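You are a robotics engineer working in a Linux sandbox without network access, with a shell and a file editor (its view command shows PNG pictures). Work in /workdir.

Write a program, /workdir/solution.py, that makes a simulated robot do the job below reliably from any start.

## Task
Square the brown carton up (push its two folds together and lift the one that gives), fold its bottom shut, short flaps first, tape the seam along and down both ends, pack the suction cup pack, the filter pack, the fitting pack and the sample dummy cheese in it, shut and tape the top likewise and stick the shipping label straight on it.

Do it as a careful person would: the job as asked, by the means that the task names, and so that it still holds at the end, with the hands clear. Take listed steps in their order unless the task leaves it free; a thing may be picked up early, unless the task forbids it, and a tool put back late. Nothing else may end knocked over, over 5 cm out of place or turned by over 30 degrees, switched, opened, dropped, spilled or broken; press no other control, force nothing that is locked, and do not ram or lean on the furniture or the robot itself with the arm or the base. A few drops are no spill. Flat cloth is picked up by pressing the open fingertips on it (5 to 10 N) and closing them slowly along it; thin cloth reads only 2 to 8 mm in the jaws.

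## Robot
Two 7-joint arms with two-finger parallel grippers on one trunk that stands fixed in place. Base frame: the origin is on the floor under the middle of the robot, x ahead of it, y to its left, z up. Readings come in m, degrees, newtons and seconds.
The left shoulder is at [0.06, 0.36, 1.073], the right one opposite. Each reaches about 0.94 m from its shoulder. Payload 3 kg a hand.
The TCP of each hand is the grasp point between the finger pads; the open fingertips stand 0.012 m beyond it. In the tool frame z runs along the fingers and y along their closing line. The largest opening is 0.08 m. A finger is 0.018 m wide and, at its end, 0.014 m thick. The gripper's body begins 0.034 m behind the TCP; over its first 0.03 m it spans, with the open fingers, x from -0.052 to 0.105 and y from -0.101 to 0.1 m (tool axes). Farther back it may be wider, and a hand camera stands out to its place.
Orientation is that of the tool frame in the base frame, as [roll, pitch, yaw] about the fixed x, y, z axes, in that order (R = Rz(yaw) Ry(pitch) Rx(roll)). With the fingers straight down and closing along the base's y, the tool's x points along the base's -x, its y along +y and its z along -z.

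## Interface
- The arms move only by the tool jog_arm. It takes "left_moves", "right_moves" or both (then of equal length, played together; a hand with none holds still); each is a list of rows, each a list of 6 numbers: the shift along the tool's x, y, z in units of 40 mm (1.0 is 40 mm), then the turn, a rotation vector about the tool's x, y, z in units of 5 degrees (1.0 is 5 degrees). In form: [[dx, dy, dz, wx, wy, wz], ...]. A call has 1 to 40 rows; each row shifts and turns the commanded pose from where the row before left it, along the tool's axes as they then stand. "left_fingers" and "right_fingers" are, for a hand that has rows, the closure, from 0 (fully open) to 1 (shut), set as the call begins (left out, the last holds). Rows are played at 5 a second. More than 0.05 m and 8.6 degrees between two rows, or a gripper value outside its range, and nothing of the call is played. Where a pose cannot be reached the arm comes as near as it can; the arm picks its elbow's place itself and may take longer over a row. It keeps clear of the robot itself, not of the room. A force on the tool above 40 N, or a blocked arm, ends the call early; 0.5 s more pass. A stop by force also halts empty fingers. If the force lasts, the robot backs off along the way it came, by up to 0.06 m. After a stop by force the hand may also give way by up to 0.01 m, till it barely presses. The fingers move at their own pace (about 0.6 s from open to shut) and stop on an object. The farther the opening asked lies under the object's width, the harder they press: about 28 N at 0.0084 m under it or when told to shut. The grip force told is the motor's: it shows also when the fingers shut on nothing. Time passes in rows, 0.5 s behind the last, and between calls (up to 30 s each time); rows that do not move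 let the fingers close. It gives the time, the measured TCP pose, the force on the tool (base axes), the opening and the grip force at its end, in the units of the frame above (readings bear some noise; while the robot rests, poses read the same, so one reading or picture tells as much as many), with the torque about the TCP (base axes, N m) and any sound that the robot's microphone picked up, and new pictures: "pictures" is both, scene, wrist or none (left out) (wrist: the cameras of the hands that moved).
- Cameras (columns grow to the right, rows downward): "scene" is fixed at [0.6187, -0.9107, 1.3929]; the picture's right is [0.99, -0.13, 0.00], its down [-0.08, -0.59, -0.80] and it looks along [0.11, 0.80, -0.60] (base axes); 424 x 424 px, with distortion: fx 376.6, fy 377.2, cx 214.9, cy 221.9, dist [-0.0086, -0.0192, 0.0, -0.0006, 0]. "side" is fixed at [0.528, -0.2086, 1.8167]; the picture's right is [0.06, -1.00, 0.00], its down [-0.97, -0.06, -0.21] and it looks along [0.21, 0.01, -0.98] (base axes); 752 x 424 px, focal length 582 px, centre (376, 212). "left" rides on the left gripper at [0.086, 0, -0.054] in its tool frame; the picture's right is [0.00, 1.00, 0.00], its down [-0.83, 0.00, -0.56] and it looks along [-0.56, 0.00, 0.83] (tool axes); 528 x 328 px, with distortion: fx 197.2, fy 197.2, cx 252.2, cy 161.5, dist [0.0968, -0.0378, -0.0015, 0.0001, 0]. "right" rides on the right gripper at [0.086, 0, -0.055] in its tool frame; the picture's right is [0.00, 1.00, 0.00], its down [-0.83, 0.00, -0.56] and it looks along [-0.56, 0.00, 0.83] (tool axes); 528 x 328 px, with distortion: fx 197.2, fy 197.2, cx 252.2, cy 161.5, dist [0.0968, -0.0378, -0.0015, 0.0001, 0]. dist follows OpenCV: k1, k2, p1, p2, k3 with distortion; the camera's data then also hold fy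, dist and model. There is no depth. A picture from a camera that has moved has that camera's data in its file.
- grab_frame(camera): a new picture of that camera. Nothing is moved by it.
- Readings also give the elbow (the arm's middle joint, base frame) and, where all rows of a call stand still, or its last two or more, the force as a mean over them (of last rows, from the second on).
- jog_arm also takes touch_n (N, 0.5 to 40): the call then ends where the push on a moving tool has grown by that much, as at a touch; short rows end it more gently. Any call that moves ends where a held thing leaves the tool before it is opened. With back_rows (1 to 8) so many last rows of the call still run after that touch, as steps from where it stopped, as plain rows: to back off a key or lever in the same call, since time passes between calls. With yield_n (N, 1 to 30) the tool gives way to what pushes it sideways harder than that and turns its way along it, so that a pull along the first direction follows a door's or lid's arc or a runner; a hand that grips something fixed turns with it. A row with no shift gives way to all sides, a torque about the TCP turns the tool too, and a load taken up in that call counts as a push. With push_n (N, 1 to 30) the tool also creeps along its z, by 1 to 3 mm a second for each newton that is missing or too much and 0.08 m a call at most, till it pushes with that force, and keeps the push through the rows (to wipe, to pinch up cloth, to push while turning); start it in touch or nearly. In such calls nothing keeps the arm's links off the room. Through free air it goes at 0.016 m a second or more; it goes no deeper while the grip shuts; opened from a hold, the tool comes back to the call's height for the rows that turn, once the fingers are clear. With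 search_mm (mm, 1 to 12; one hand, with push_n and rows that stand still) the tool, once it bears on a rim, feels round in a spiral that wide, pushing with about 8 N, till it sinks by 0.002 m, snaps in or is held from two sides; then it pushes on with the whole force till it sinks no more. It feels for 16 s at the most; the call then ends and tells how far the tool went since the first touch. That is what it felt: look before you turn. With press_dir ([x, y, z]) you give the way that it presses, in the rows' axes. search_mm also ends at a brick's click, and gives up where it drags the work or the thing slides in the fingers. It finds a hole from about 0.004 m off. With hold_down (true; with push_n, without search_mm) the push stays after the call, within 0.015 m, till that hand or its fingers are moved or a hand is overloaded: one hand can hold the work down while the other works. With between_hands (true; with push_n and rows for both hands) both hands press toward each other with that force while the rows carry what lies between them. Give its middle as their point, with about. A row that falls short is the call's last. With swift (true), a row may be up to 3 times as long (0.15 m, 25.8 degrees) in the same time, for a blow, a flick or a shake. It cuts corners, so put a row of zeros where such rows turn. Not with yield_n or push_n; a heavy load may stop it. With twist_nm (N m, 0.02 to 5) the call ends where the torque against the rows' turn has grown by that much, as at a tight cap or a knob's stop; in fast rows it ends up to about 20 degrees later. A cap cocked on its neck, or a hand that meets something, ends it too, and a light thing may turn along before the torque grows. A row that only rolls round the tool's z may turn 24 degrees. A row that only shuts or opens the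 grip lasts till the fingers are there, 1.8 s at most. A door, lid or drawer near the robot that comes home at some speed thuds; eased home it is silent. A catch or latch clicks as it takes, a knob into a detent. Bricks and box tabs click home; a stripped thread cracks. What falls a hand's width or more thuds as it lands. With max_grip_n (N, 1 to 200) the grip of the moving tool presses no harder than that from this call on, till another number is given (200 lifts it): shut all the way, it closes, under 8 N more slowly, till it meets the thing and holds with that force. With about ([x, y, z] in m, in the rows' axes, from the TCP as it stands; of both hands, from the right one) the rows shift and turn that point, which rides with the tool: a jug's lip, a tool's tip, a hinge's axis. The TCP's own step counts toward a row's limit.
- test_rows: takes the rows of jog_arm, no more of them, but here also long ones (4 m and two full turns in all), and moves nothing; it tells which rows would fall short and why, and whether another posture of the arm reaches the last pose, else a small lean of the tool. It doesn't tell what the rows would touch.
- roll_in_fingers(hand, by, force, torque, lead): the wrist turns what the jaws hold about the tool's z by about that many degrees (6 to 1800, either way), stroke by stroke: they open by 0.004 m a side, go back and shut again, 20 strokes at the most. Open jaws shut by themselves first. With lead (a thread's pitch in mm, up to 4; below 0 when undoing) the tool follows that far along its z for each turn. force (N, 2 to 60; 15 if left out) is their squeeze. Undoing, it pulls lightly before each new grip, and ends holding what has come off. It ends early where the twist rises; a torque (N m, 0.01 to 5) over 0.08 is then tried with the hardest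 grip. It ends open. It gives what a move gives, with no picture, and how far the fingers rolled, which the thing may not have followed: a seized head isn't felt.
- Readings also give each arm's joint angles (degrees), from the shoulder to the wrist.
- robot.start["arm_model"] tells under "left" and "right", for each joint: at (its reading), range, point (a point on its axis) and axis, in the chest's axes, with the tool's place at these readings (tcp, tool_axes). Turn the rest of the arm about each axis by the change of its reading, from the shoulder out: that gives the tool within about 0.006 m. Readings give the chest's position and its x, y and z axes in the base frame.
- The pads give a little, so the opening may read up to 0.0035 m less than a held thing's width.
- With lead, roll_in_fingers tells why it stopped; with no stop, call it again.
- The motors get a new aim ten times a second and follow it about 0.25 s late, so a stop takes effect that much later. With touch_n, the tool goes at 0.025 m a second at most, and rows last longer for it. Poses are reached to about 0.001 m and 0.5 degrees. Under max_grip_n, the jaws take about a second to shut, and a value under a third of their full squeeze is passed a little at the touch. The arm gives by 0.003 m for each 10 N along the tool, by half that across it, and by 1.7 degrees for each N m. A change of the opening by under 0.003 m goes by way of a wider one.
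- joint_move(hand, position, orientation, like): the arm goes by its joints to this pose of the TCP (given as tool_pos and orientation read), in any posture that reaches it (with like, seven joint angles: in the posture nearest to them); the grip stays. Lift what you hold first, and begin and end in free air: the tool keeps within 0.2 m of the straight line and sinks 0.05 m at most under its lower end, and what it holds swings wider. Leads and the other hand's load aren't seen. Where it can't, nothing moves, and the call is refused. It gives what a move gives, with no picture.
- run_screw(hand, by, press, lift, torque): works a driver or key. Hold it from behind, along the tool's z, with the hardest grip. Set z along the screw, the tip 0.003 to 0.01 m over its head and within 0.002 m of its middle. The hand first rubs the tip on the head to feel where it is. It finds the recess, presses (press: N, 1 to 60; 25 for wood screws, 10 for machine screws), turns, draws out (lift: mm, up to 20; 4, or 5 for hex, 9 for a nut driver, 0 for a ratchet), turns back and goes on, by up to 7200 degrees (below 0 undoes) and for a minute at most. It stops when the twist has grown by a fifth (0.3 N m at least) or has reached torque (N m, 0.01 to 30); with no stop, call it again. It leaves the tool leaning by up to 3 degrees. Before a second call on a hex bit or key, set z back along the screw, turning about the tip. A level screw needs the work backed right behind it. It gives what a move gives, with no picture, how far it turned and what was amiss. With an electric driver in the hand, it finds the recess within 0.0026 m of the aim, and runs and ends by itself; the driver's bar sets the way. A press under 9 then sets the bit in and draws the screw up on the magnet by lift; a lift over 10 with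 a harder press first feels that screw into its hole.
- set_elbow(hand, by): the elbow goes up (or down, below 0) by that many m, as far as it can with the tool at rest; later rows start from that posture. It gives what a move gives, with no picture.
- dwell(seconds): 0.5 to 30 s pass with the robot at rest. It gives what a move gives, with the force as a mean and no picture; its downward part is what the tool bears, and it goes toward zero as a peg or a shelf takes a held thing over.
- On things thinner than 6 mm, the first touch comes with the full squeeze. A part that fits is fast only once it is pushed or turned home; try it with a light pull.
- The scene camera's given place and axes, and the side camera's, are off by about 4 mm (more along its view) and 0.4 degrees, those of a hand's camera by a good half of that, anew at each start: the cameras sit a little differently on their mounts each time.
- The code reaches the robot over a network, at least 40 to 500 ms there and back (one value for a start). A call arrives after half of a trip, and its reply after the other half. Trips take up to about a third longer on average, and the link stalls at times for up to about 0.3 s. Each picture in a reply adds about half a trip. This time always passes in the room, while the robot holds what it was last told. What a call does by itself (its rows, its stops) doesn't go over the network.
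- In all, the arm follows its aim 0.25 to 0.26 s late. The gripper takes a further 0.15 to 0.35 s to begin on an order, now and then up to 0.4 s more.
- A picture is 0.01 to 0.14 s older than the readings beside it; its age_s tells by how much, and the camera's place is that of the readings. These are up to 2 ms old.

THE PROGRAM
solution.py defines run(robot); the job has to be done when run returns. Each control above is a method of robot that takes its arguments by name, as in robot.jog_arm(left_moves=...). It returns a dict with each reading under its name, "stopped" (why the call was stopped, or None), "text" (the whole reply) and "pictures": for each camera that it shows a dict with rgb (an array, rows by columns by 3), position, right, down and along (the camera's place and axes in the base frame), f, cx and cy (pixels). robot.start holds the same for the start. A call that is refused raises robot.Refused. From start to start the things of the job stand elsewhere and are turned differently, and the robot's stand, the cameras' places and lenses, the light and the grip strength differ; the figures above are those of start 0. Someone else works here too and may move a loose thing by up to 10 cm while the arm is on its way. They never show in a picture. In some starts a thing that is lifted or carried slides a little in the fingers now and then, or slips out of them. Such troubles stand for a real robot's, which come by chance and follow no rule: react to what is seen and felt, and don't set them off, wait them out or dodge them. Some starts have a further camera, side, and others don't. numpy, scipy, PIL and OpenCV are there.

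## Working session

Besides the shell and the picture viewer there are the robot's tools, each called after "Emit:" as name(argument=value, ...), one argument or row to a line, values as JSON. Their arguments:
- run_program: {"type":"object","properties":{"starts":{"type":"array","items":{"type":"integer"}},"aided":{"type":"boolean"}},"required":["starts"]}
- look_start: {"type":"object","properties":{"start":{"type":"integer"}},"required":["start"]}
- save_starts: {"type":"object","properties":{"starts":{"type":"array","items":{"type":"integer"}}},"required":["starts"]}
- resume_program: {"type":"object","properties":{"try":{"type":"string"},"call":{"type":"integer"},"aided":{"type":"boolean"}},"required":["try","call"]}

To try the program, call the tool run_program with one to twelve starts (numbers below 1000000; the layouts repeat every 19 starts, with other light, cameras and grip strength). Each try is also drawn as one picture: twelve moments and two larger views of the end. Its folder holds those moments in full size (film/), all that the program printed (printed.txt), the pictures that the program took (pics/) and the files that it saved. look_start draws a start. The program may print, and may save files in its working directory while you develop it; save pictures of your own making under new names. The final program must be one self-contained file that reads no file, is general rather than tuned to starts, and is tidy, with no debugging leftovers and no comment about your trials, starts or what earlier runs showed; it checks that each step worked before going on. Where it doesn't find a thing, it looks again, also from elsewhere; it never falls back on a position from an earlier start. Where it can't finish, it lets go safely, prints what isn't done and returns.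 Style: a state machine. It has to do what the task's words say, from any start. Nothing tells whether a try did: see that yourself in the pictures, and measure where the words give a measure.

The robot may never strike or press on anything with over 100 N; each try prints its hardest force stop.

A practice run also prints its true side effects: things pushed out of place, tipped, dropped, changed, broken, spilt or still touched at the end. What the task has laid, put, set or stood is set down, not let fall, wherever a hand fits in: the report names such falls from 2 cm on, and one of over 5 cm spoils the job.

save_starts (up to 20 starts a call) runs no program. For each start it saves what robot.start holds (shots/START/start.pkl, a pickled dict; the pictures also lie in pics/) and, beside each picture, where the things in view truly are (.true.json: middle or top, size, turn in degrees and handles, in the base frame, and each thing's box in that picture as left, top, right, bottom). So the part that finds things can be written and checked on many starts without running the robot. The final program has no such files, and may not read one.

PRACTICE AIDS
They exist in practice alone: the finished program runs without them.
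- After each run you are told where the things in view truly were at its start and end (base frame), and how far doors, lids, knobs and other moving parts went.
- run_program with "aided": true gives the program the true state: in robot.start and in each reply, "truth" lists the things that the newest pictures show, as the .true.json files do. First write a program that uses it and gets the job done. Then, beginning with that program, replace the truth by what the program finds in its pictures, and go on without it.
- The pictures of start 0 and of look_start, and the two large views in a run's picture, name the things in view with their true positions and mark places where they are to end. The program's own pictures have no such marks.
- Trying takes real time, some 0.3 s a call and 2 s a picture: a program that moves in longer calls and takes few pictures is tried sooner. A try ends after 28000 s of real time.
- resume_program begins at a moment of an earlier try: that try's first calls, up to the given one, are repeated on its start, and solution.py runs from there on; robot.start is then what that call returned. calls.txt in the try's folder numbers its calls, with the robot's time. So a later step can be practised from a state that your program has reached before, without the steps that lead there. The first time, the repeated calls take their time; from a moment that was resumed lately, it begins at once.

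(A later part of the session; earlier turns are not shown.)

```bash
cd /workdir && ls && wc -l src/*.py
```

```text
__pycache__
build.py
camu.py
e0.py
e1.py
exp_square.py
k1.py
kin.py
l.sh
layouts.py
lg.sh
lib0.py
mont.py
pics
runs
shots
solution.py
src
src_bak_0200
src_bak_0300
src_bak_0330
src_bak_0410
src_bak_0510
src_bak_2330
start0
v
vt.py
    48 src/dev0.py
   113 src/dev1.py
   268 src/p1_arms.py
   130 src/p2_shot.py
   266 src/p3_find.py
    62 src/p4_box.py
   354 src/p5_plan.py
  1072 src/p6_job.py
    23 src/t1.py
  2336 total
```

```bash
cd /workdir && cat src/p6_job.py | sed -n 1,420p
```

```text
# ---------------------------------------------------------------- poses at the carton and with the tape gun
# A standing carton is a Place at the height of its long flaps' hinges, heading along its seam.

def resting(hand, beside=-0.2):
    """Where an idle hand waits while the other one works at y = beside."""
    out = max(0.18 if hand == "left" else 0.6, SIDE[hand] * beside + 0.38)
    return pointing(np.array([0.66, SIDE[hand] * out, 1.07]), X, 105)


def on_flap(hinge, inward, fold, r, way, dip, face=1):
    """Fingertips on a flap's outer (1) or inner (-1) face, r from its hinge, when it is folded in by fold."""
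    normal = face * (Z * sin(fold) - inward * cos(fold))
    pose = pointing(hinge + r * (inward * sin(fold) + Z * cos(fold)), way, dip)
    return pose.shifted(normal * (0.002 + 0.009 * abs(normal @ pose.R[:, 0])))


def on_long_flap(box, hand, a, fold, r, dip, face=1):
    inward = -SIDE[hand] * box.across
    return on_flap(box.at(a, SIDE[hand] * 0.076), inward, fold, r, inward, dip, face)


def long_flap_way(box, hand):
    """The poses in which a hand folds its long flap in from outside."""
    stages = [(-66, 0.056, 48), (-40, 0.056, 44), (-20, 0.056, 40), (0, 0.056, 38), (20, 0.053, 38),
              (40, 0.052, 38), (60, 0.05, 38), (75, 0.05, 38), (90, 0.05, 38)]
    return [on_long_flap(box, hand, 0.02 if hand == "left" else 0.04, *stage) for stage in stages]


def on_short_flap(box, hand, fold, r):
    """The left hand works on the near short flap and the right one on the far one."""
    inward, dip = SIDE[hand] * box.along, 45 if hand == "left" else 90
    return on_flap(box.at(-SIDE[hand] * 0.103, 0, -0.004), inward, fold, r, box.along, dip)


def on_wall(box, hand, half, dip, roll=0.0):
    """Open fingertips on the middle of a long wall, the carton being rolled about the line between the hands."""
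    middle, inward = box.at(0, 0, -0.047), -SIDE[hand] * box.across
    pose = pointing(middle - inward * (half + 0.009 * abs(sin(dip))), inward, dip)
    return pose.turned(rot(box.across, roll), middle)


def on_label(box, hand, a, h):
    """Fingertips over the label's place on the shut carton; the left hand leans to get that far."""
    pose = pointing(box.at(a, LABEL_ASIDE, h), -box.along, 75)
    return pose if hand == "right" else pose.turned(rot(box.along, -25), pose.tip).up(0.005)


def on_handle(middle, to_head, side, tilt):
    """The hand on the gun's handle, coming from that side of the gun and tilted toward its head."""
    return Pose(middle + 0.026 * to_head, frame(to_head * sin(tilt) - side * cos(tilt), -to_head))


def on_lying_gun(gun, tilt=22):
    return on_handle(gun.at(0, 0, 0.029), gun.along, Z, tilt)


def on_gun(roller, way, lean, tilt, length):
    """The hand that holds the gun's roller at this place, the gun leaning ahead in the way it is drawn."""
    to_head, to_roll = -Z * cos(lean) - way * sin(lean), Z * sin(lean) - way * cos(lean)
    return on_handle(roller - length * to_head + 0.033 * to_roll, to_head, np.cross(to_head, to_roll), tilt)


# ---------------------------------------------------------------- the job

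class Job:
    """The state machine. Each state does one step, checks it and returns the next state."""

    TABLE_GUESS = 0.74
    WIDTH, FLOOR = 0.153, 0.008
    GUN_WEIGHT = 4.0
    ROLLER_PUSH = 6.0
    TAPE_LEG = {False: 0.048, True: 0.043}
    RIM = {False: 0.172, True: 0.098}
    # After a setback in a state: the state to go on with, how often, and the hands that let go for it.
    RETRIES = {"survey": ("survey", 1, HANDS), "clear_room": ("clear_room", 6, HANDS),
               "lay_straight": ("lay_straight", 3, HANDS), "square_up": ("lay_straight", 3, HANDS),
               "true_up": ("true_up", 3, HANDS), "spread_flaps": ("see_again", 3, HANDS),
               "fold_short_flaps": ("see_again", 3, HANDS), "fold_left_flap": ("see_again", 3, HANDS),
               "fold_right_flap": ("fold_right_flap", 3, ["right"]), "hold_flaps": ("see_again", 3, HANDS),
               "take_gun": ("take_gun", 5, ["right"]), "aim_gun": ("return_gun", 3, []),
               "tape_far_half": ("shift_hold", 2, []), "shift_hold": ("tape_near_half", 2, []),
               "tape_near_half": ("cut_tape", 2, []), "cut_tape": ("cut_tape", 4, []),
               "return_gun": ("return_gun", 4, []), "check_tape": ("see_again", 2, HANDS),
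               "turn_over": ("see_again", 2, HANDS), "pack": ("check_packed", 8, HANDS),
               "check_packed": ("check_packed", 2, HANDS), "take_label": ("take_label", 3, HANDS),
               "lay_label": ("take_label", 2, HANDS), "press_label": ("check_label", 1, HANDS),
               "taping": ("return_gun", 3, ["left"]), "fetch_gun": ("fetch_gun", 3, HANDS)}
    TAPING = ("tape_far_half", "shift_hold", "tape_near_half", "cut_tape")

    def __init__(self, robot):
        self.robot, self.arms = robot, Arms(robot)
        self.table, self.mount, self.wood = self.TABLE_GUESS, {}, {}
        self.cruise = 1.08
        self.site = self.spot = self.sheet_spot = self.lying = None
        self.box, self.skew, self.flaps, self.upright = None, 0.0, "up", False
        self.gun_home, self.gun_tilt, self.gun_length, self.roller_height = None, 0.0, 0.0, 0.0
        self.load, self.labeller, self.dragged, self.packed = None, None, None, []
        self.tries, self.setbacks = Counter(), Counter()
        self.undone = dict.fromkeys(["square the carton up", "shut and tape its bottom",
                                     *("pack the " + item.name for item in ITEMS),
                                     "shut and tape its top", "stick the label on"])

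    def run(self):
        state = self.survey
        while state:
            self.tries[state.__name__] += 1
            try:
                state = state()
            except Exception as setback:
                print(f"{state.__name__}: {setback}")
                state = self.recover(state.__name__)
        print("Not done: " + "; ".join(self.undone) if self.undone else "The job is done.")

    def done(self, step):
        self.undone.pop(step, None)

    # ------------------------------------------------------------ after a setback

    def recover(self, name):
        """Frees the hands and gives the state to go on with, or None to give up."""
        if name in self.TAPING and not (self.holds("right") and self.setbacks[name] < self.RETRIES[name][1]):
            name = "taping"
        self.setbacks[name] += 1
        following, limit, hands = self.RETRIES.get(name, (None, 0, HANDS))
        go_on = self.setbacks[name] <= limit
        if not go_on and name in ("take_gun", "return_gun", "fetch_gun") and self.flaps == "taped":
            following, hands, go_on = "check_tape", HANDS, True
        for hand in reversed(hands if go_on else HANDS):
            for step in (self.put_back, self.open_and_rise, self.stand_by):
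                try:
                    self.arms.true_up(hand)
                    step(hand)
                except (Setback, self.robot.Refused) as setback:
                    print(f"while letting go: {setback}")
        if "left" in hands and self.flaps == "shut":
            self.flaps = "ajar"
        return getattr(self, following) if go_on else None

    def holds(self, hand):
        return bool(self.load) and self.load.hand == hand and self.arms.width(hand) > 0.6 * self.load.width

    def put_back(self, hand):
        """Sets down what the hand still holds: where it came from or, if it is the carton, straight below."""
        arms, pose = self.arms, self.arms.aim[hand]
        if self.holds(hand) and self.load.pose is None:
            arms.go(hand, pose.up(-0.05), touch_n=2.5, step=0.004)
        elif self.holds(hand):
            if norm((pose.p - self.load.pose.p)[:2]) > 0.02:
                arms.go(hand, arms.within_reach(hand, pose.up(0.1)))
                self.travel(**{hand: self.load.pose.up(0.04)})
            self.set_down(self.load)
        if self.load and self.load.hand == hand:
            self.load = None

    def open_and_rise(self, hand):
        arms, pose = self.arms, self.arms.aim[hand]
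        arms.grip(hand, max(1 - (arms.width(hand) + 0.02) / OPENING, 0), max_grip_n=200)
        if pose.p[2] < self.cruise:
            arms.go(hand, arms.within_reach(hand, pose.shifted(0.015 * Z - 0.04 * pose.R[:, 2])), step=0.015)

    def see_again(self):
        """Looks for the carton anew and takes the work on its flaps up where it broke off."""
        self.see_box()
        return {"ajar": self.fold_right_flap, "taped": self.turn_over}.get(self.flaps, self.spread_flaps)

    # ------------------------------------------------------------ moving about and looking

    def travel(self, lf=None, rf=None, **goals):
        """Takes hands up, across above everything on the table and down to these poses."""
        arms, ways = self.arms, {}
        for hand, goal in goals.items():
            over = [pose.at_height(max(pose.p[2], self.cruise)) for pose in (arms.aim[hand], goal)]
            ways[hand] = [arms.within_reach(hand, pose) for pose in over] + [goal]
        arms.move(**ways, lf=lf, rf=rf, step=0.046, turn=8.1)
        arms.true_up(*goals)

    def stand_by(self, *hands, beside=-0.2):
        """Takes idle hands aside, well clear of work at y = beside, and out of a wound posture."""
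        arms, goals = self.arms, {}
        for hand in hands:
            here, rest = arms.aim[hand].p, resting(hand, beside)
            if here[2] < rest.p[2] - 0.01 or SIDE[hand] * (rest.p[1] - here[1]) > 0.02:
                goals[hand] = rest
        stuck = False
        try:
            if goals:
                self.travel(**goals)
        except Setback:
            stuck = True
            if any(arms.pose(hand).p[2] < self.cruise - 0.02 for hand in goals):
                raise
        for hand in hands:
            if arms.wound(hand) or stuck and hand in goals:
                arms.swing_to(hand, resting(hand, beside))

    def reach_in(self, force=6, **goals):
        """The last bit of an approach, which nothing may stop."""
        stopped = self.arms.move(**goals, touch_n=force, step=0.005)
        if stopped and max(norm(self.arms.pose(hand).p - goal.p) for hand, goal in goals.items()) > 0.004:
            raise Setback("a hand met something on its way in")

    def look(self, hand):
        """A picture from a hand's camera. The first one, with the fingers open, also calibrates it."""
        picture, tool = self.robot.grab_frame(camera=hand)["pictures"][hand], self.arms.pose(hand)
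        if hand not in self.mount:
            self.mount[hand] = Shot(picture, tool).find_mount(Shot(self.robot.start["pictures"][hand], tool))
            self.wood[hand] = Shot(picture, tool).wood(self.table)
        return Shot(picture, tool, self.mount[hand]).balance(self.wood[hand])

    def look_from(self, hand, x, y, z=1.07, way=X):
        pose = self.arms.within_reach(hand, pointing(np.array([x, y, z]), way, 105))
        self.travel(**{hand: pose, hand[0] + "f": 0})
        return self.look(hand)

    def search(self, name, find, views, shots=()):
        """What find sees in these pictures, or else from one of these views (hand, x, y)."""
        found = find(shots) if shots else None
        for hand, x, y in views:
            if found is None:
                self.stand_by(OTHER[hand], beside=y)
                found = find([self.look_from(hand, x, y)])
        if found is None:
            raise Setback(f"the {name} is not to be seen")
        return found

    def on_table(self, x, y):
        return np.array([x, y, self.table])

    def see_item(self, item, shots=()):
        return self.search(item.name, lambda s: item.find(s, self.on_table(0.72, 0.05), (0.22, 0.33)),
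                           [("left", 0.66, 0.16), ("left", 0.74, 0.05), ("right", 0.7, -0.1), ("left", 0.6, 0.28),
                            ("right", 0.66, -0.35)], shots)

    def see_sheet(self, shots=()):
        return self.search("flat carton", lambda s: FLAT_CARTON.find(s, self.on_table(0.72, -0.3), (0.16, 0.2)),
                           [("right", 0.66, -0.28), ("right", 0.72, -0.36), ("right", 0.6, -0.2)], shots)

    def see_gun(self):
        """The tape gun, if it lies ready to be taken; else None. The left hand may be holding flaps."""
        views = [(*self.site.gun.at(0.05)[:2], self.table + 0.24), (0.66, -0.6), (0.72, -0.52), (0.68, -0.72)]
        for view in views:
            gun = find_gun([self.look_from("right", *view)], self.on_table(0.78, -0.58), (0.22, 0.28))
            if gun:
                return gun if self.lies_ready(gun) else None
        return None

    def lies_ready(self, gun, spare=0.0):
        room = min(self.box.p[1] - max(gun.p[1], gun.at(0.128)[1]) - 0.19, gun.p[0] - 0.56,
                   self.arms.slack("right", on_lying_gun(gun).up(0.11)))
        return room > spare and abs(wrap(gun.yaw)) < 50 - 400 * spare

    def see_fallen_gun(self):
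        """Looks beside and behind the carton for the gun, and then from nearer. Gives its place and its face."""
        box, shots, found = self.box, [], None
        corners = [box.at(*k) for k in product((-0.112, 0.112), (-0.082, 0.082), (0.006, self.table - box.p[2]))]
        views = [(0.68, -0.58, 1.07, X), (0.78, box.p[1] - 0.12, 1.07, X), (0.8, box.p[1] - 0.1, 1.07, Y),
                 (0.62, box.p[1] - 0.2, 1.07, X), (0.78, box.p[1] + 0.02, 1.07, X)]
        while views:
            shots.append(self.look_from("right", *views.pop(0)))
            shots[-1].hide(corners)
            first_sight, found = not found, find_fallen_gun(shots, self.on_table(0.74, -0.42), (0.26, 0.42))
            if found and first_sight:
                views = [(*(found[0].at(0.06) + 0.02 * X)[:2], 1.05, X)]
        if not found:
            raise Setback("the tape gun is not to be seen")
        return found

    def see_label(self, shots=()):
        return self.search("label", lambda s: LABEL.find(s, self.on_table(0.88, 0.05), (0.13, 0.25)),
                           [("left", 0.74, 0.1), ("right", 0.74, -0.1), ("left", 0.74, 0.22)], shots)

    def locate_box(self, shot):
        """Takes the standing carton's place from this picture, looking farther afield if it isn't plain nearby."""
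        for reach, least in ((0.03 if self.flaps == "up" else 0.018, 0.46), (0.11, 0.35)):
            box, skew = find_box(shot, self.box, self.skew, self.flaps, reach)
            if box.score > least:
                self.box, self.skew = box, skew
                return True
        return False

    def see_box(self, way=X):
        """Looks down at the standing carton and gives the picture."""
        self.stand_by("left", beside=self.box.p[1])
        for aside, above in ((0.0, 0.17), (-0.05, 0.22)):
            shot = self.look_from("right", *self.box.at(0, aside, above), way)
            if self.locate_box(shot):
                return shot
        raise Setback("the carton is not to be seen")

    # ------------------------------------------------------------ making room

    def survey(self):
        arms = self.arms
        arms.move(**{hand: arms.aim[hand].at_height(self.cruise) for hand in HANDS}, lf=0, rf=0)
        for hand in reversed(HANDS):
            arms.swing_to(hand, resting(hand))
        right, left = self.look("right"), self.look("left")
        middle = self.look_from("right", 0.66, -0.25)
        self.feel_table(self.see_sheet([middle]))
        items = {item: self.see_item(item, [left, middle]) for item in ITEMS}
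        gun = self.search("tape gun", lambda shots: find_gun(shots, self.on_table(0.78, -0.6), (0.2, 0.24)),
                          [("right", 0.72, -0.52), ("right", 0.68, -0.72)], [right])
        self.site = Site(arms, self.table, [left, middle, right], items, self.see_sheet([middle]), gun,
                         self.see_label([left, middle]))
        self.spot, self.sheet_spot = self.site.work_spot(), self.site.squaring_spot()
        self.cruise = self.table + 0.2
        return self.clear_room

    def feel_table(self, sheet):
        """Finds the table's height by touching the flat carton."""
        pose = pointing(sheet.at(0, 0, 0.013), sheet.across, 90)
        self.travel(right=self.arms.within_reach("right", pose.up(0.03)))
        if not self.arms.go("right", self.arms.aim["right"].up(-0.06), touch_n=3, step=0.005):
            raise Setback("the table is not to be felt")
        self.table = self.arms.pose("right").tip[2] - 0.013
        self.arms.go("right", self.arms.aim["right"].up(0.1))

    def clear_room(self):
        """Moves one item that is in the way of the carton, or that the carton would shut in."""
        site = self.site
        sweep = [block(place, (-0.19, 0.19), (-0.134, 0.134), 2) for place in site.slide_route(self.sheet_spot)[1:]]
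        zone = site.work_zone(self.spot, self.sheet_spot) + sweep
        in_way = [item for item, place in site.items.items()
                  if min(solid.gap(footprint(place, *item.spans)).min() for solid in zone) < -0.004]
        shut_in = [item for item in ITEMS
                   if item not in in_way and self.tries[item.name] < 2 and site.shut_in(item, self.spot)]
        plans = (lambda item: site.carry(item, self.spot, zone + site.sheet(), site.sheet(), False),
                 lambda item: site.slide(item, site.sheet(), site.sheet(), item in in_way))
        for plan in plans if self.tries["clear_room"] < 16 else ():
            for item in in_way + shut_in:
                move = plan(item)
                if move:
                    self.shift_item(item, *move, site.sheet())
                    return self.clear_room
        if in_way:
            raise Setback(f"the {in_way[0].name} can't be moved out of the way")
        return self.lay_straight

    def hover(self, item, grip):
        """Looks at an item from just above a grip. Gives the grip put right, or None if the item has moved."""
        hand, old, size = grip.hand, self.site.items[item], item.size
        self.stand_by(OTHER[hand], beside=grip.pose.p[1])
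        self.travel(**{hand: grip.pose.up(0.09), hand[0] + "f": 0})
        new = self.site.items[item] = item.find([self.look(hand)], old.p, (0.13, 0.13)) or self.see_item(item)
        if norm(new.p - old.p) > 0.012 or abs(wrap(new.yaw - old.yaw, 180)) > 10 or item.size != size:
            return None
        return grip.moved(old, new)

    def pick(self, grip):
        arms, hand = self.arms, grip.hand
        self.travel_down(hand, grip.pose, grip.closure)
        self.reach_in(**{hand: grip.pose})
        self.load = grip
        arms.grip(hand, 1)
        self.check_grip()
        arms.go(hand, grip.pose.up(LIFT), step=0.015)
        self.check_grip()

    def travel_down(self, hand, pose, closure):
        self.arms.go(hand, [self.arms.within_reach(hand, pose.up(0.09)), pose.up(0.032)], closure, step=0.015)

    def check_grip(self):
        hand, _, width = self.load
        if not -0.006 < self.arms.width(hand) - width < 0.004:
            raise Setback(f"the {hand} hand's jaws read {self.arms.width(hand):.3f} m instead of {width:.3f} m")

    def set_down(self, grip):
        """Lowers the load till the table bears it, and lets go."""
        self.arms.go(grip.hand, grip.pose.up(-0.008), touch_n=3, step=0.004)
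        self.arms.grip(grip.hand, grip.closure)
        self.load = None

    def shift_item(self, item, grip, goal, solids):
        """Carries or slides an item to a new place and looks where it has come to lie."""
        arms, hand = self.arms, grip.hand
        end = grip.moved(self.site.items[item], goal)
        self.stand_by(OTHER[hand], beside=end.pose.p[1])
        grip = self.hover(item, grip)
        if grip is None:
            return
        if grip.width:
            low = self.site.low_way(item, grip, goal, solids)
            self.pick(grip)
            if low:
                arms.go(hand, [end.pose.up(LIFT), end.pose.up(0.016)], step=0.025)
            else:
                self.travel(**{hand: end.pose.up(0.016)})
            self.load = end
            self.check_grip()
            self.set_down(end)
        else:
            self.travel_down(hand, grip.pose.up(-0.02), grip.closure)
            if not arms.go(hand, grip.pose.up(-0.025), touch_n=2, step=0.004):
                raise Setback(f"the {item.name} is not to be felt")
            arms.press(hand, 5)
            arms.press(hand, 5, to=arms.aim[hand].shifted(goal.p - self.site.items[item].p), step=0.006)
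        self.tries[item.name] += 1
        self.site.items[item] = goal
        arms.go(hand, arms.within_reach(hand, arms.aim[hand].up(0.09)), step=0.02)
        arms.grip(hand, 0)
        self.site.items[item] = item.find([self.look(hand)], goal.p, (0.13, 0.13)) or self.see_item(item)

    # ------------------------------------------------------------ squaring the carton up

    def lay_straight(self):
        """Slides the flat carton under the fingertips to where both hands get at its folds."""
        arms, site, goal = self.arms, self.site, self.sheet_spot
        self.stand_by("left")
        sheet = site.carton = self.see_sheet([self.look_from("right", *site.carton.p[:2], self.table + 0.23)])
        if norm(sheet.p - goal.p) < 0.014 and abs(sheet.yaw - goal.yaw) < min(2.5 + 0.5 * self.tries["lay_straight"], 6):
            return self.square_up
        if self.tries["lay_straight"] > 12:
            raise Setback("the flat carton doesn't come to lie straight")
        # The fingers slip on the card, so they turn ahead of it by as much as it lagged the last time.
        followed = np.clip((sheet.yaw - self.dragged[0]) / self.dragged[1], 0.35, 0.9) if self.dragged else 0.9
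        turn = (goal.yaw - sheet.yaw) / followed
        self.dragged = (sheet.yaw, turn) if abs(turn) > 4 else None
        pose = pointing(sheet.at(0, 0, 0.013), sheet.across, 90)
```

```bash
cd /workdir && cat src/p6_job.py | sed -n 420,760p
```

```text
        pose = pointing(sheet.at(0, 0, 0.013), sheet.across, 90)
        self.travel(right=pose.up(0.012))
        if not arms.go("right", pose.up(-0.008), touch_n=3, step=0.004):
            raise Setback("the flat carton is not to be felt")
        arms.press("right", 10)
        pose = arms.aim["right"]
        way = [pose.turned(rot(Z, (place.yaw - sheet.yaw) / followed), sheet.p).shifted(place.p - sheet.p)
               for place in site.slide_route(goal)]
        arms.press("right", 10, to=way, step=0.01, turn=2.5)
        arms.go("right", arms.aim["right"].up(0.05))
        site.carton = goal
        return self.lay_straight

    def square_up(self):
        """Pushes the two folds together and lifts the right one, till the carton lies open on its front wall."""
        arms, sheet = self.arms, self.site.carton
        u = sheet.along

        def axes(lean):
            return pointing(sheet.p, u, 90 - lean).R

        left, right = Pose(sheet.at(-0.196, 0, 0.015), axes(0)), Pose(sheet.at(0.202, 0, 0.017), axes(-20))
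        self.travel(left=left.up(0.025), right=right.up(0.025), lf=0.4, rf=0.4)
        self.reach_in(left=left, right=right)
        arms.press("right", 9, rows=14, toward=-u)
        left, right = arms.pose("left"), arms.pose("right")
        if abs((right.p - left.p) @ u - 0.3805) > 0.008:
            raise Setback("the fingers are not at the carton's folds")
        fold = at_height(left.p + 0.0095 * u, self.table + 0.005)
        offsets = left.R.T @ (left.p - fold), right.R.T @ (right.p - fold - 0.36 * u)

        def both(shear, lift, left_lean, right_lean, shift):
            """The carton opened by shear, standing on its lowest fold with its front wall raised by lift."""
            low = fold + (0.21 + shift) * u
            ends = low + 0.21 * (Z * sin(lift) - u * cos(lift)), low + 0.15 * (u * cos(shear - lift) + Z * sin(shear - lift))
            squeeze = 0.0015 * unit(ends[1] - ends[0])
            return [Pose(end + side * squeeze + axes(lean) @ offset, axes(lean))
                    for end, side, lean, offset in zip(ends, (1, -1), (left_lean, -right_lean), offsets)]

        opening = [(10, 0, 0, 20), (20, 0, 0, 16), (30, 0, 0, 12), (40, 2, 3, 10), (50, 10, 10, 10), (60, 18, 16, 12),
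                   (75, 28, 22, 15), (90, 35, 28, 18), (105, 38, 34, 18), (118, 40, 40, 18)]
        easing = [(105, 38, 36, 15), (95, 30, 32, 12), (86, 21, 29, 12), (78, 13, 27, 12), (72, 7, 25, 12)]
        steps = [both(*row, 0.001 * max(row[0] - 40, 0)) for row in opening] + [both(*row, 0.078) for row in easing]
        for part in (steps[:5], steps[5:]):
            arms.move(*zip(*part), step=0.008, turn=3)
            if part[0] is steps[0] and (arms.force("right") - arms.force("left")) @ u < 3:
                raise Setback("the carton has slipped from between the hands")
        left, right = steps[-1]
        arms.move(left=left.shifted(-0.012 * u), right=right.shifted(0.025 * u), step=0.004)
        self.cruise = self.table + 0.25
        self.lying = Place(at_height(fold + 0.183 * u, self.table), sheet.yaw)
        return self.stand_up

    def stand_up(self):
        """Takes the opened carton by its upper bottom flap and stands it on its top flaps."""
        arms, lying = self.arms, self.lying
        u, v = lying.along, lying.across
        grip = Pose(lying.at(0.002, -0.107, 0.138), rot(Z, -22) @ frame(v, -u))
        self.travel(right=resting("right"), left=grip.shifted(-0.05 * v), lf=0.3)
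        self.reach_in(left=grip)
        self.load = Grip("left", None, 0.003)
        arms.grip("left", 1)
        self.check_card("left")
        end = self.spot.at(-0.034, 0.068)
        way = [grip.up(0.015)]
        for f in np.linspace(0.1, 1, 10):
            tip, turn = 90 * min(f / 0.7, 1), max(f - 0.3, 0) / 0.7
            middle = grip.p + f * (end - grip.p)
            height = self.table + 0.231 * sin(tip) + 0.137 * cos(tip) + 0.015
            way.append(Pose(at_height(middle, height), rot(Z, -turn * lying.yaw) @ rot(-u, tip) @ grip.R))
        arms.go("left", way, step=0.015, turn=4)
        self.check_card("left")
        arms.go("left", way[-1].up(-0.022), touch_n=2.5, step=0.003)
        arms.grip("left", 0.5)
        self.load = None
        arms.go("left", arms.aim["left"].shifted(-0.05 * arms.aim["left"].R[:, 2]))
        self.cruise = self.table + 0.31
        self.box, self.skew = Place(self.spot.at(0.015, 0, self.RIM[False]), 0.0), -27.0
        return self.true_up

    def check_card(self, hand):
        if not 0.0015 < self.arms.width(hand) < 0.0065:
            raise Setback(f"the {hand} hand doesn't hold a flap")

    def true_up(self):
        """Pinches both long flaps and shears the standing carton till it stays square, at its spot."""
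        arms, spot = self.arms, self.spot
        self.see_box()
        box, shear = self.box, self.skew
        if abs(shear) < 3.5 and norm((box.p - spot.p)[:2]) < 0.012 and abs(box.yaw) < 4:
            self.done("square the carton up")
            return self.spread_flaps
        if self.tries["true_up"] > 7:
            raise Setback("the carton doesn't stay square")

        def pinches(place, skew, lift=0.0):
            half = self.WIDTH / 2 * heading(place.yaw + 90 + skew)
            left = pointing(place.at(-0.076, 0, 0.05 + lift) + half, place.along, 66)
            return left, pointing(place.at(0.08, 0, 0.05 + lift) - half, -place.along, 92)

        def sheared(skew, lift=0.005):
            return pinches(Place(at_height(spot.p, box.p[2]) - self.WIDTH / 2 * max(sin(skew), 0) * X, 0.0), skew, lift)

        left, right = pinches(box, shear)
        self.travel(left=arms.within_reach("left", left.up(0.045)), right=right.up(0.045), lf=0.55, rf=0.55)
        self.reach_in(left=left, right=right, force=3)
        arms.move(left=[left] * 4, right=[right] * 4, lf=1, rf=1)
        for hand in HANDS:
            self.check_card(hand)
        beyond = 44 if shear < -9 else np.clip(-3 * shear, -12, 16) if abs(shear) > 3 else 0
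        arms.move(*zip(pinches(box, shear, 0.005), *map(sheared, np.linspace(shear, beyond, 9))), step=0.01, turn=3)
        arms.wait(12)
        arms.move(*zip(*map(sheared, np.linspace(beyond, 1, 7)), sheared(1, -0.001)), step=0.01, turn=3)
        arms.move(*([pose] * 4 for pose in sheared(1, -0.001)), lf=0.65, rf=0.65)
        arms.move(*(arms.within_reach(hand, pose) for hand, pose in zip(HANDS, sheared(1, 0.05))), step=0.015)
        self.box, self.skew = Place(at_height(spot.p, box.p[2]), 0.0), 0.0
        return self.true_up

    # ------------------------------------------------------------ shutting the flaps

    def spread_flaps(self):
        """Bends both long flaps outward, out of the way of the hands."""
        arms, box = self.arms, self.box
        stages = ((20, 60), (-10, 62), (-40, 66), (-65, 72), (-90, 80), (-112, 85))
        left, right = ([on_long_flap(box, hand, -0.015, fold, 0.058, dip, -1) for fold, dip in stages] for hand in HANDS)
        self.travel(left=arms.within_reach("left", left[0].up(0.035)), right=right[0].up(0.035), lf=0.4, rf=0.4)
        self.reach_in(left=left[0], right=right[0], force=8)
        arms.move(left, right, step=0.01)
        if min(arms.force(hand)[2] for hand in HANDS) < 2:
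            raise Setback("a long flap was missed")
        self.flaps = "spread"
        arms.move(left=arms.within_reach("left", left[-1].up(0.08)), right=right[-1].up(0.08), step=0.02)
        return self.pack if self.upright else self.fold_short_flaps

    def fold_short_flaps(self):
        """Folds both short flaps in, as far beyond level as there is room for, so that they stay down."""
        arms, box = self.arms, self.box
        stages = [(-15, 0.052), (10, 0.05), (35, 0.045), (60, 0.04), (85, 0.036)]
        stages += [(103, 0.035)] if self.upright else [(105, 0.033), (118, 0.032)]
        left, right = ([on_short_flap(box, hand, *stage) for stage in stages] for hand in HANDS)
        before = left[0].shifted(-0.02 * box.along)
        self.stand_by(*HANDS)
        self.travel(left=before, lf=0.3)
        # The right elbow needs time to make way for the left wrist, so the hand comes in slowly from the side.
        self.travel(right=right[0].shifted(0.04 * Z - 0.1 * box.across), rf=0.3)
        arms.go("right", right[0].up(0.035), step=0.01)
        self.reach_in(left=left[0], right=right[0], force=4)
        self.flaps = "folding"
        arms.move(left[:5], right[:5], step=0.007, turn=4)
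        arms.move(left[5:], right[5:], step=0.005, turn=4, touch_n=10)
        arms.wait(8 if self.upright else 2)
        if min(arms.force(hand)[2] for hand in HANDS) < 1.5:
            raise Setback("a short flap was missed")
        arms.move(left[-2:2:-1], right[-2:2:-1], step=0.012)
        arms.go("right", right[0].up(0.03), step=0.012)
        self.stand_by("right")
        arms.go("left", before, step=0.012)
        return self.fold_left_flap

    def fold_left_flap(self):
        """The right hand holds both short flaps down while the left hand folds its long flap over them."""
        arms, box = self.arms, self.box
        way = long_flap_way(box, "left")
        holder = pointing(box.at(0, -0.045, -0.009), box.across, 90)
        self.travel(left=way[0].shifted(0.035 * box.across), right=holder.up(0.065), lf=0.7, rf=0)
        stopped = arms.go("right", holder, touch_n=18, step=0.005)
        if arms.pose("right").tip[2] > box.p[2] if stopped else arms.force("right")[2] < 1.5:
            raise Setback("the short flaps are not under the fingers")
        self.fold_down("left", way)
        arms.go("right", holder.up(0.08))
        return self.fold_right_flap

    def fold_right_flap(self):
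        arms, box = self.arms, self.box
        way, left = long_flap_way(box, "right"), long_flap_way(box, "left")
        beside = way[0].shifted(-0.035 * box.across)
        arms.go("right", [beside.up(0.08), beside], 0)
        self.fold_down("right", way)
        left_holds, self.flaps = self.flaps == "folding", "ajar"
        if left_holds:
            arms.go("left", [*left[-3:3:-1], left[4].up(0.06)], step=0.018)
        return self.hold_flaps

    def fold_down(self, hand, way):
        self.arms.go(hand, way[:5], 0.7, step=0.012)
        if self.arms.go(hand, way[5:], touch_n=16, step=0.005) or self.arms.force(hand)[2] < 2:
            raise Setback(f"the {hand} flap doesn't fold down")

    def hold_flaps(self):
        """The left hand holds both long flaps down at the near end, which frees the right hand."""
        arms, box = self.arms, self.box
        straddle = pointing(box.at(-0.082, 0, 0.006), box.along, 60)
        arc = ((0.022, 0.085), (0.022, 0.042), (0.014, 0.034), (0.0064, 0.024), (0.0016, 0.012), (0, 0.004))
        way = [straddle.shifted(aside * box.across + above * Z) for aside, above in arc]
        arms.go("left", way[0], 0.3, step=0.025)
        arms.go("left", way[1:], step=0.012)
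        arms.press("left", 15, rows=12, hold_down=True)
        if abs(arms.pose("left").tip[2] - box.p[2] - 0.006) > 0.005:
            raise Setback("the long flaps don't go down level")
        self.flaps = "shut"
        view = pointing(box.at(0.04, 0, 0.14), box.across, 105)
        arms.go("right", [arms.aim["right"].shifted(0.05 * Z - 0.03 * box.across), view], 0)
        if not self.locate_box(self.look("right")):
            raise Setback("the shut carton is not to be seen")
        return self.take_gun

    # ------------------------------------------------------------ taping

    def take_gun(self):
        arms = self.arms
        for _ in range(4):
            old, gun = self.site.gun, self.see_gun()
            if gun is None:
                return self.fetch_gun
            self.site.gun = gun
            if norm(gun.p - old.p) < 0.02:
                break
        self.gun_home = self.gun_home or gun
        self.gun_tilt, self.gun_length = 41.0, 0.235
        grip = on_lying_gun(gun)
        self.travel_down("right", grip, 0.3)
        self.reach_in(right=grip)
        self.load = Grip("right", grip, 0.023)
        arms.grip("right", 1)
        self.check_grip()
        self.undone.setdefault("put the tape gun back")
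        arms.go("right", grip.up(0.11), step=0.012)
        arms.true_up("right")
        self.load = self.load._replace(pose=on_lying_gun(self.gun_home, 28))
        self.check_grip()
        return self.return_gun if self.flaps == "taped" else self.aim_gun

    def roller(self, a, h, lean):
        """The right hand's pose with the gun's roller over the seam, a from its middle and h above the rim."""
        return on_gun(self.box.at(a, 0, h), -self.box.along, lean, self.gun_tilt, self.gun_length)

    def roller_offset(self):
        """The roller's place in the tool's axes."""
        model = self.roller(0, 0, 0)
        return model.R.T @ (self.box.p - model.p)

    def roller_place(self):
        """Where the roller is by the hand's readings: how far along the seam and how far above the rim."""
        hand = self.arms.pose("right")
        offset = hand.p + hand.R @ self.roller_offset() - self.box.p
        return offset @ self.box.along, offset[2]

    def gun_beside(self, a):
        """Two poses of the upright gun to the right of the carton: just above the table and just above the rim."""
        return [self.roller(a, h, 12).shifted(-0.15 * self.box.across) for h in (self.table + 0.06 - self.box.p[2], 0.04)]

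    def swing_gun(self, start, goal):
        """Poses that turn the gun from start to goal while its head goes straight and so stays near the table."""
        offset, way = self.roller_offset(), []
        for f in np.linspace(0.125, 1, 8):
            R = self.arms.between("right", start, goal, f).R
            head = (1 - f) * (start.p + start.R @ offset) + f * (goal.p + goal.R @ offset)
            way.append(self.arms.within_reach("right", Pose(head - R @ offset, R)))
        return way

    def roller_touch(self, a, h, lean, force):
        """Goes toward this place of the roller till it touches, and tells where that is."""
        if not self.arms.go("right", self.roller(a, h, lean), touch_n=force, step=0.003):
            raise Setback("the tape gun's roller has missed the carton")
        return self.roller_place()

    def aim_gun(self):
        """Brings the roller in line with the seam, as the left hand's camera sees it, and against the far end."""
        arms, box, roller = self.arms, self.box, self.roller
        low, high = self.gun_beside(0.07)
        way = [*self.swing_gun(arms.aim["right"], low), high, roller(0.1, 0.04, 12), roller(0.135, 0.03, 12)]
        arms.go("right", way, step=0.03, turn=7)
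        for _ in range(4):
            aside = find_roller(self.look("left"), box.at(0.135, 0, 0.03), box.across)
            if aside is None or abs(aside) < 0.0025:
                break
            self.gun_tilt += np.degrees(aside / 0.209)
            arms.go("right", [roller(0.135, 0.03, 12)] * 2, turn=3)
        self.check_grip()
        if aside is None or abs(aside) > 0.005:
            raise Setback("the tape gun's roller is not to be seen over the seam")
        depth = self.TAPE_LEG[self.upright]
        arms.go("right", [roller(0.135, -0.01, 10), roller(0.133, -depth, 4), roller(0.133, -depth, 4)], step=0.015)
        arms.heard.clear()
        self.box = Place(box.at(self.roller_touch(0.102, -depth, 4, 2)[0] - 0.1205), box.yaw)
        self.roller_height = 0.012
        return self.tape_far_half

    def roll_on_end(self, end, height, first_push, turn=0):
        """Rolls up or down the far (1) or near (-1) end to this height, and gives the roller's place there."""
        arms, box, start = self.arms, self.box, self.arms.aim["right"]
        a, h = self.roller_place()
        roller, inward, shift = box.at(a, 0, h), -end * box.along, np.zeros(3)
        # Under load the gun turns in the jaws, so the hand presses in the way that leaves the roller where it is.
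        way = np.cross(box.across, roller - start.p)
        for rolled in (0, 0, 0, 0, 0.25, 0.5, 0.75, 1):
            push = -arms.force("right") @ inward
            if rolled or push < first_push:
                step = np.clip(0.0015 * (self.ROLLER_PUSH - push), -0.008, 0.0035)
                shift += step * (way / (way @ inward) if 1.5 < push < 9 else inward)
                pose = start.turned(rot(box.across, -turn * rolled), roller).shifted(shift).up(rolled * (height - h))
                arms.go("right", [pose] * 4, step=0.005, turn=2)
        return box.at(a, 0, height)

    def roll(self, stations):
        """Rolls along the seam through these (place, lean), keeping the roller's push steady."""
        for a, lean in stations:
            self.arms.go("right", [self.roller(a, self.roller_height, lean)] * 4, step=0.008, turn=3)
            push = self.arms.force("right")[2] + self.GUN_WEIGHT
            self.roller_height += np.clip((push - 7.5) / 3500, -0.002, 0.002)
            if not self.holds("right"):
                raise Setback("the tape gun has slipped out")

    def tape_runs(self):
        """Whether tape has been heard to unroll since it was last heard to snap."""
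        return [sound for sound in self.arms.heard if sound in ("rip", "snap")][-1:] == ["rip"]

    def tape_far_half(self):
        """Draws the tape up the far end, round the edge and along the seam as far as the left hand allows."""
        arms = self.arms
        self.roll_on_end(1, -0.007, 5.3)
        arms.go("right", [self.roller(0.133, -0.007, 12)] * 2, step=0.008, turn=3)
        arms.true_up("right")
        way = [(0.122, 0.004), (0.118, 0.015), (0.108, 0.02), (0.099, 0.02)]
        arms.go("right", [self.roller(a, h, 12) for a, h in way], step=0.005)
        self.gun_length += (self.roller_touch(0.099, 0.002, 12, 3)[1] - 0.0135) / cos(12)
        self.roll([(0.106, 12), (0.085, 12), (0.06, 12), (0.038, 12)])
        return self.shift_hold

    def shift_hold(self):
        """The left hand makes way for the gun and holds its flap from the side."""
        arms, box = self.arms, self.box
        beside = pointing(box.at(0, 0.058, 0.004), -box.across, 55)
        arms.true_up("left")
        lifted = arms.aim["left"].up(0.04)
        arms.go("left", [lifted, lifted.shifted(0.02 * Z + 0.12 * box.across - 0.03 * box.along),
                         beside.shifted(0.05 * (Z + box.across))])
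        arms.true_up("left")
        arms.go("left", beside.up(0.008), step=0.02)
        arms.press("left", 15, hold_down=True)
        return self.tape_near_half
```

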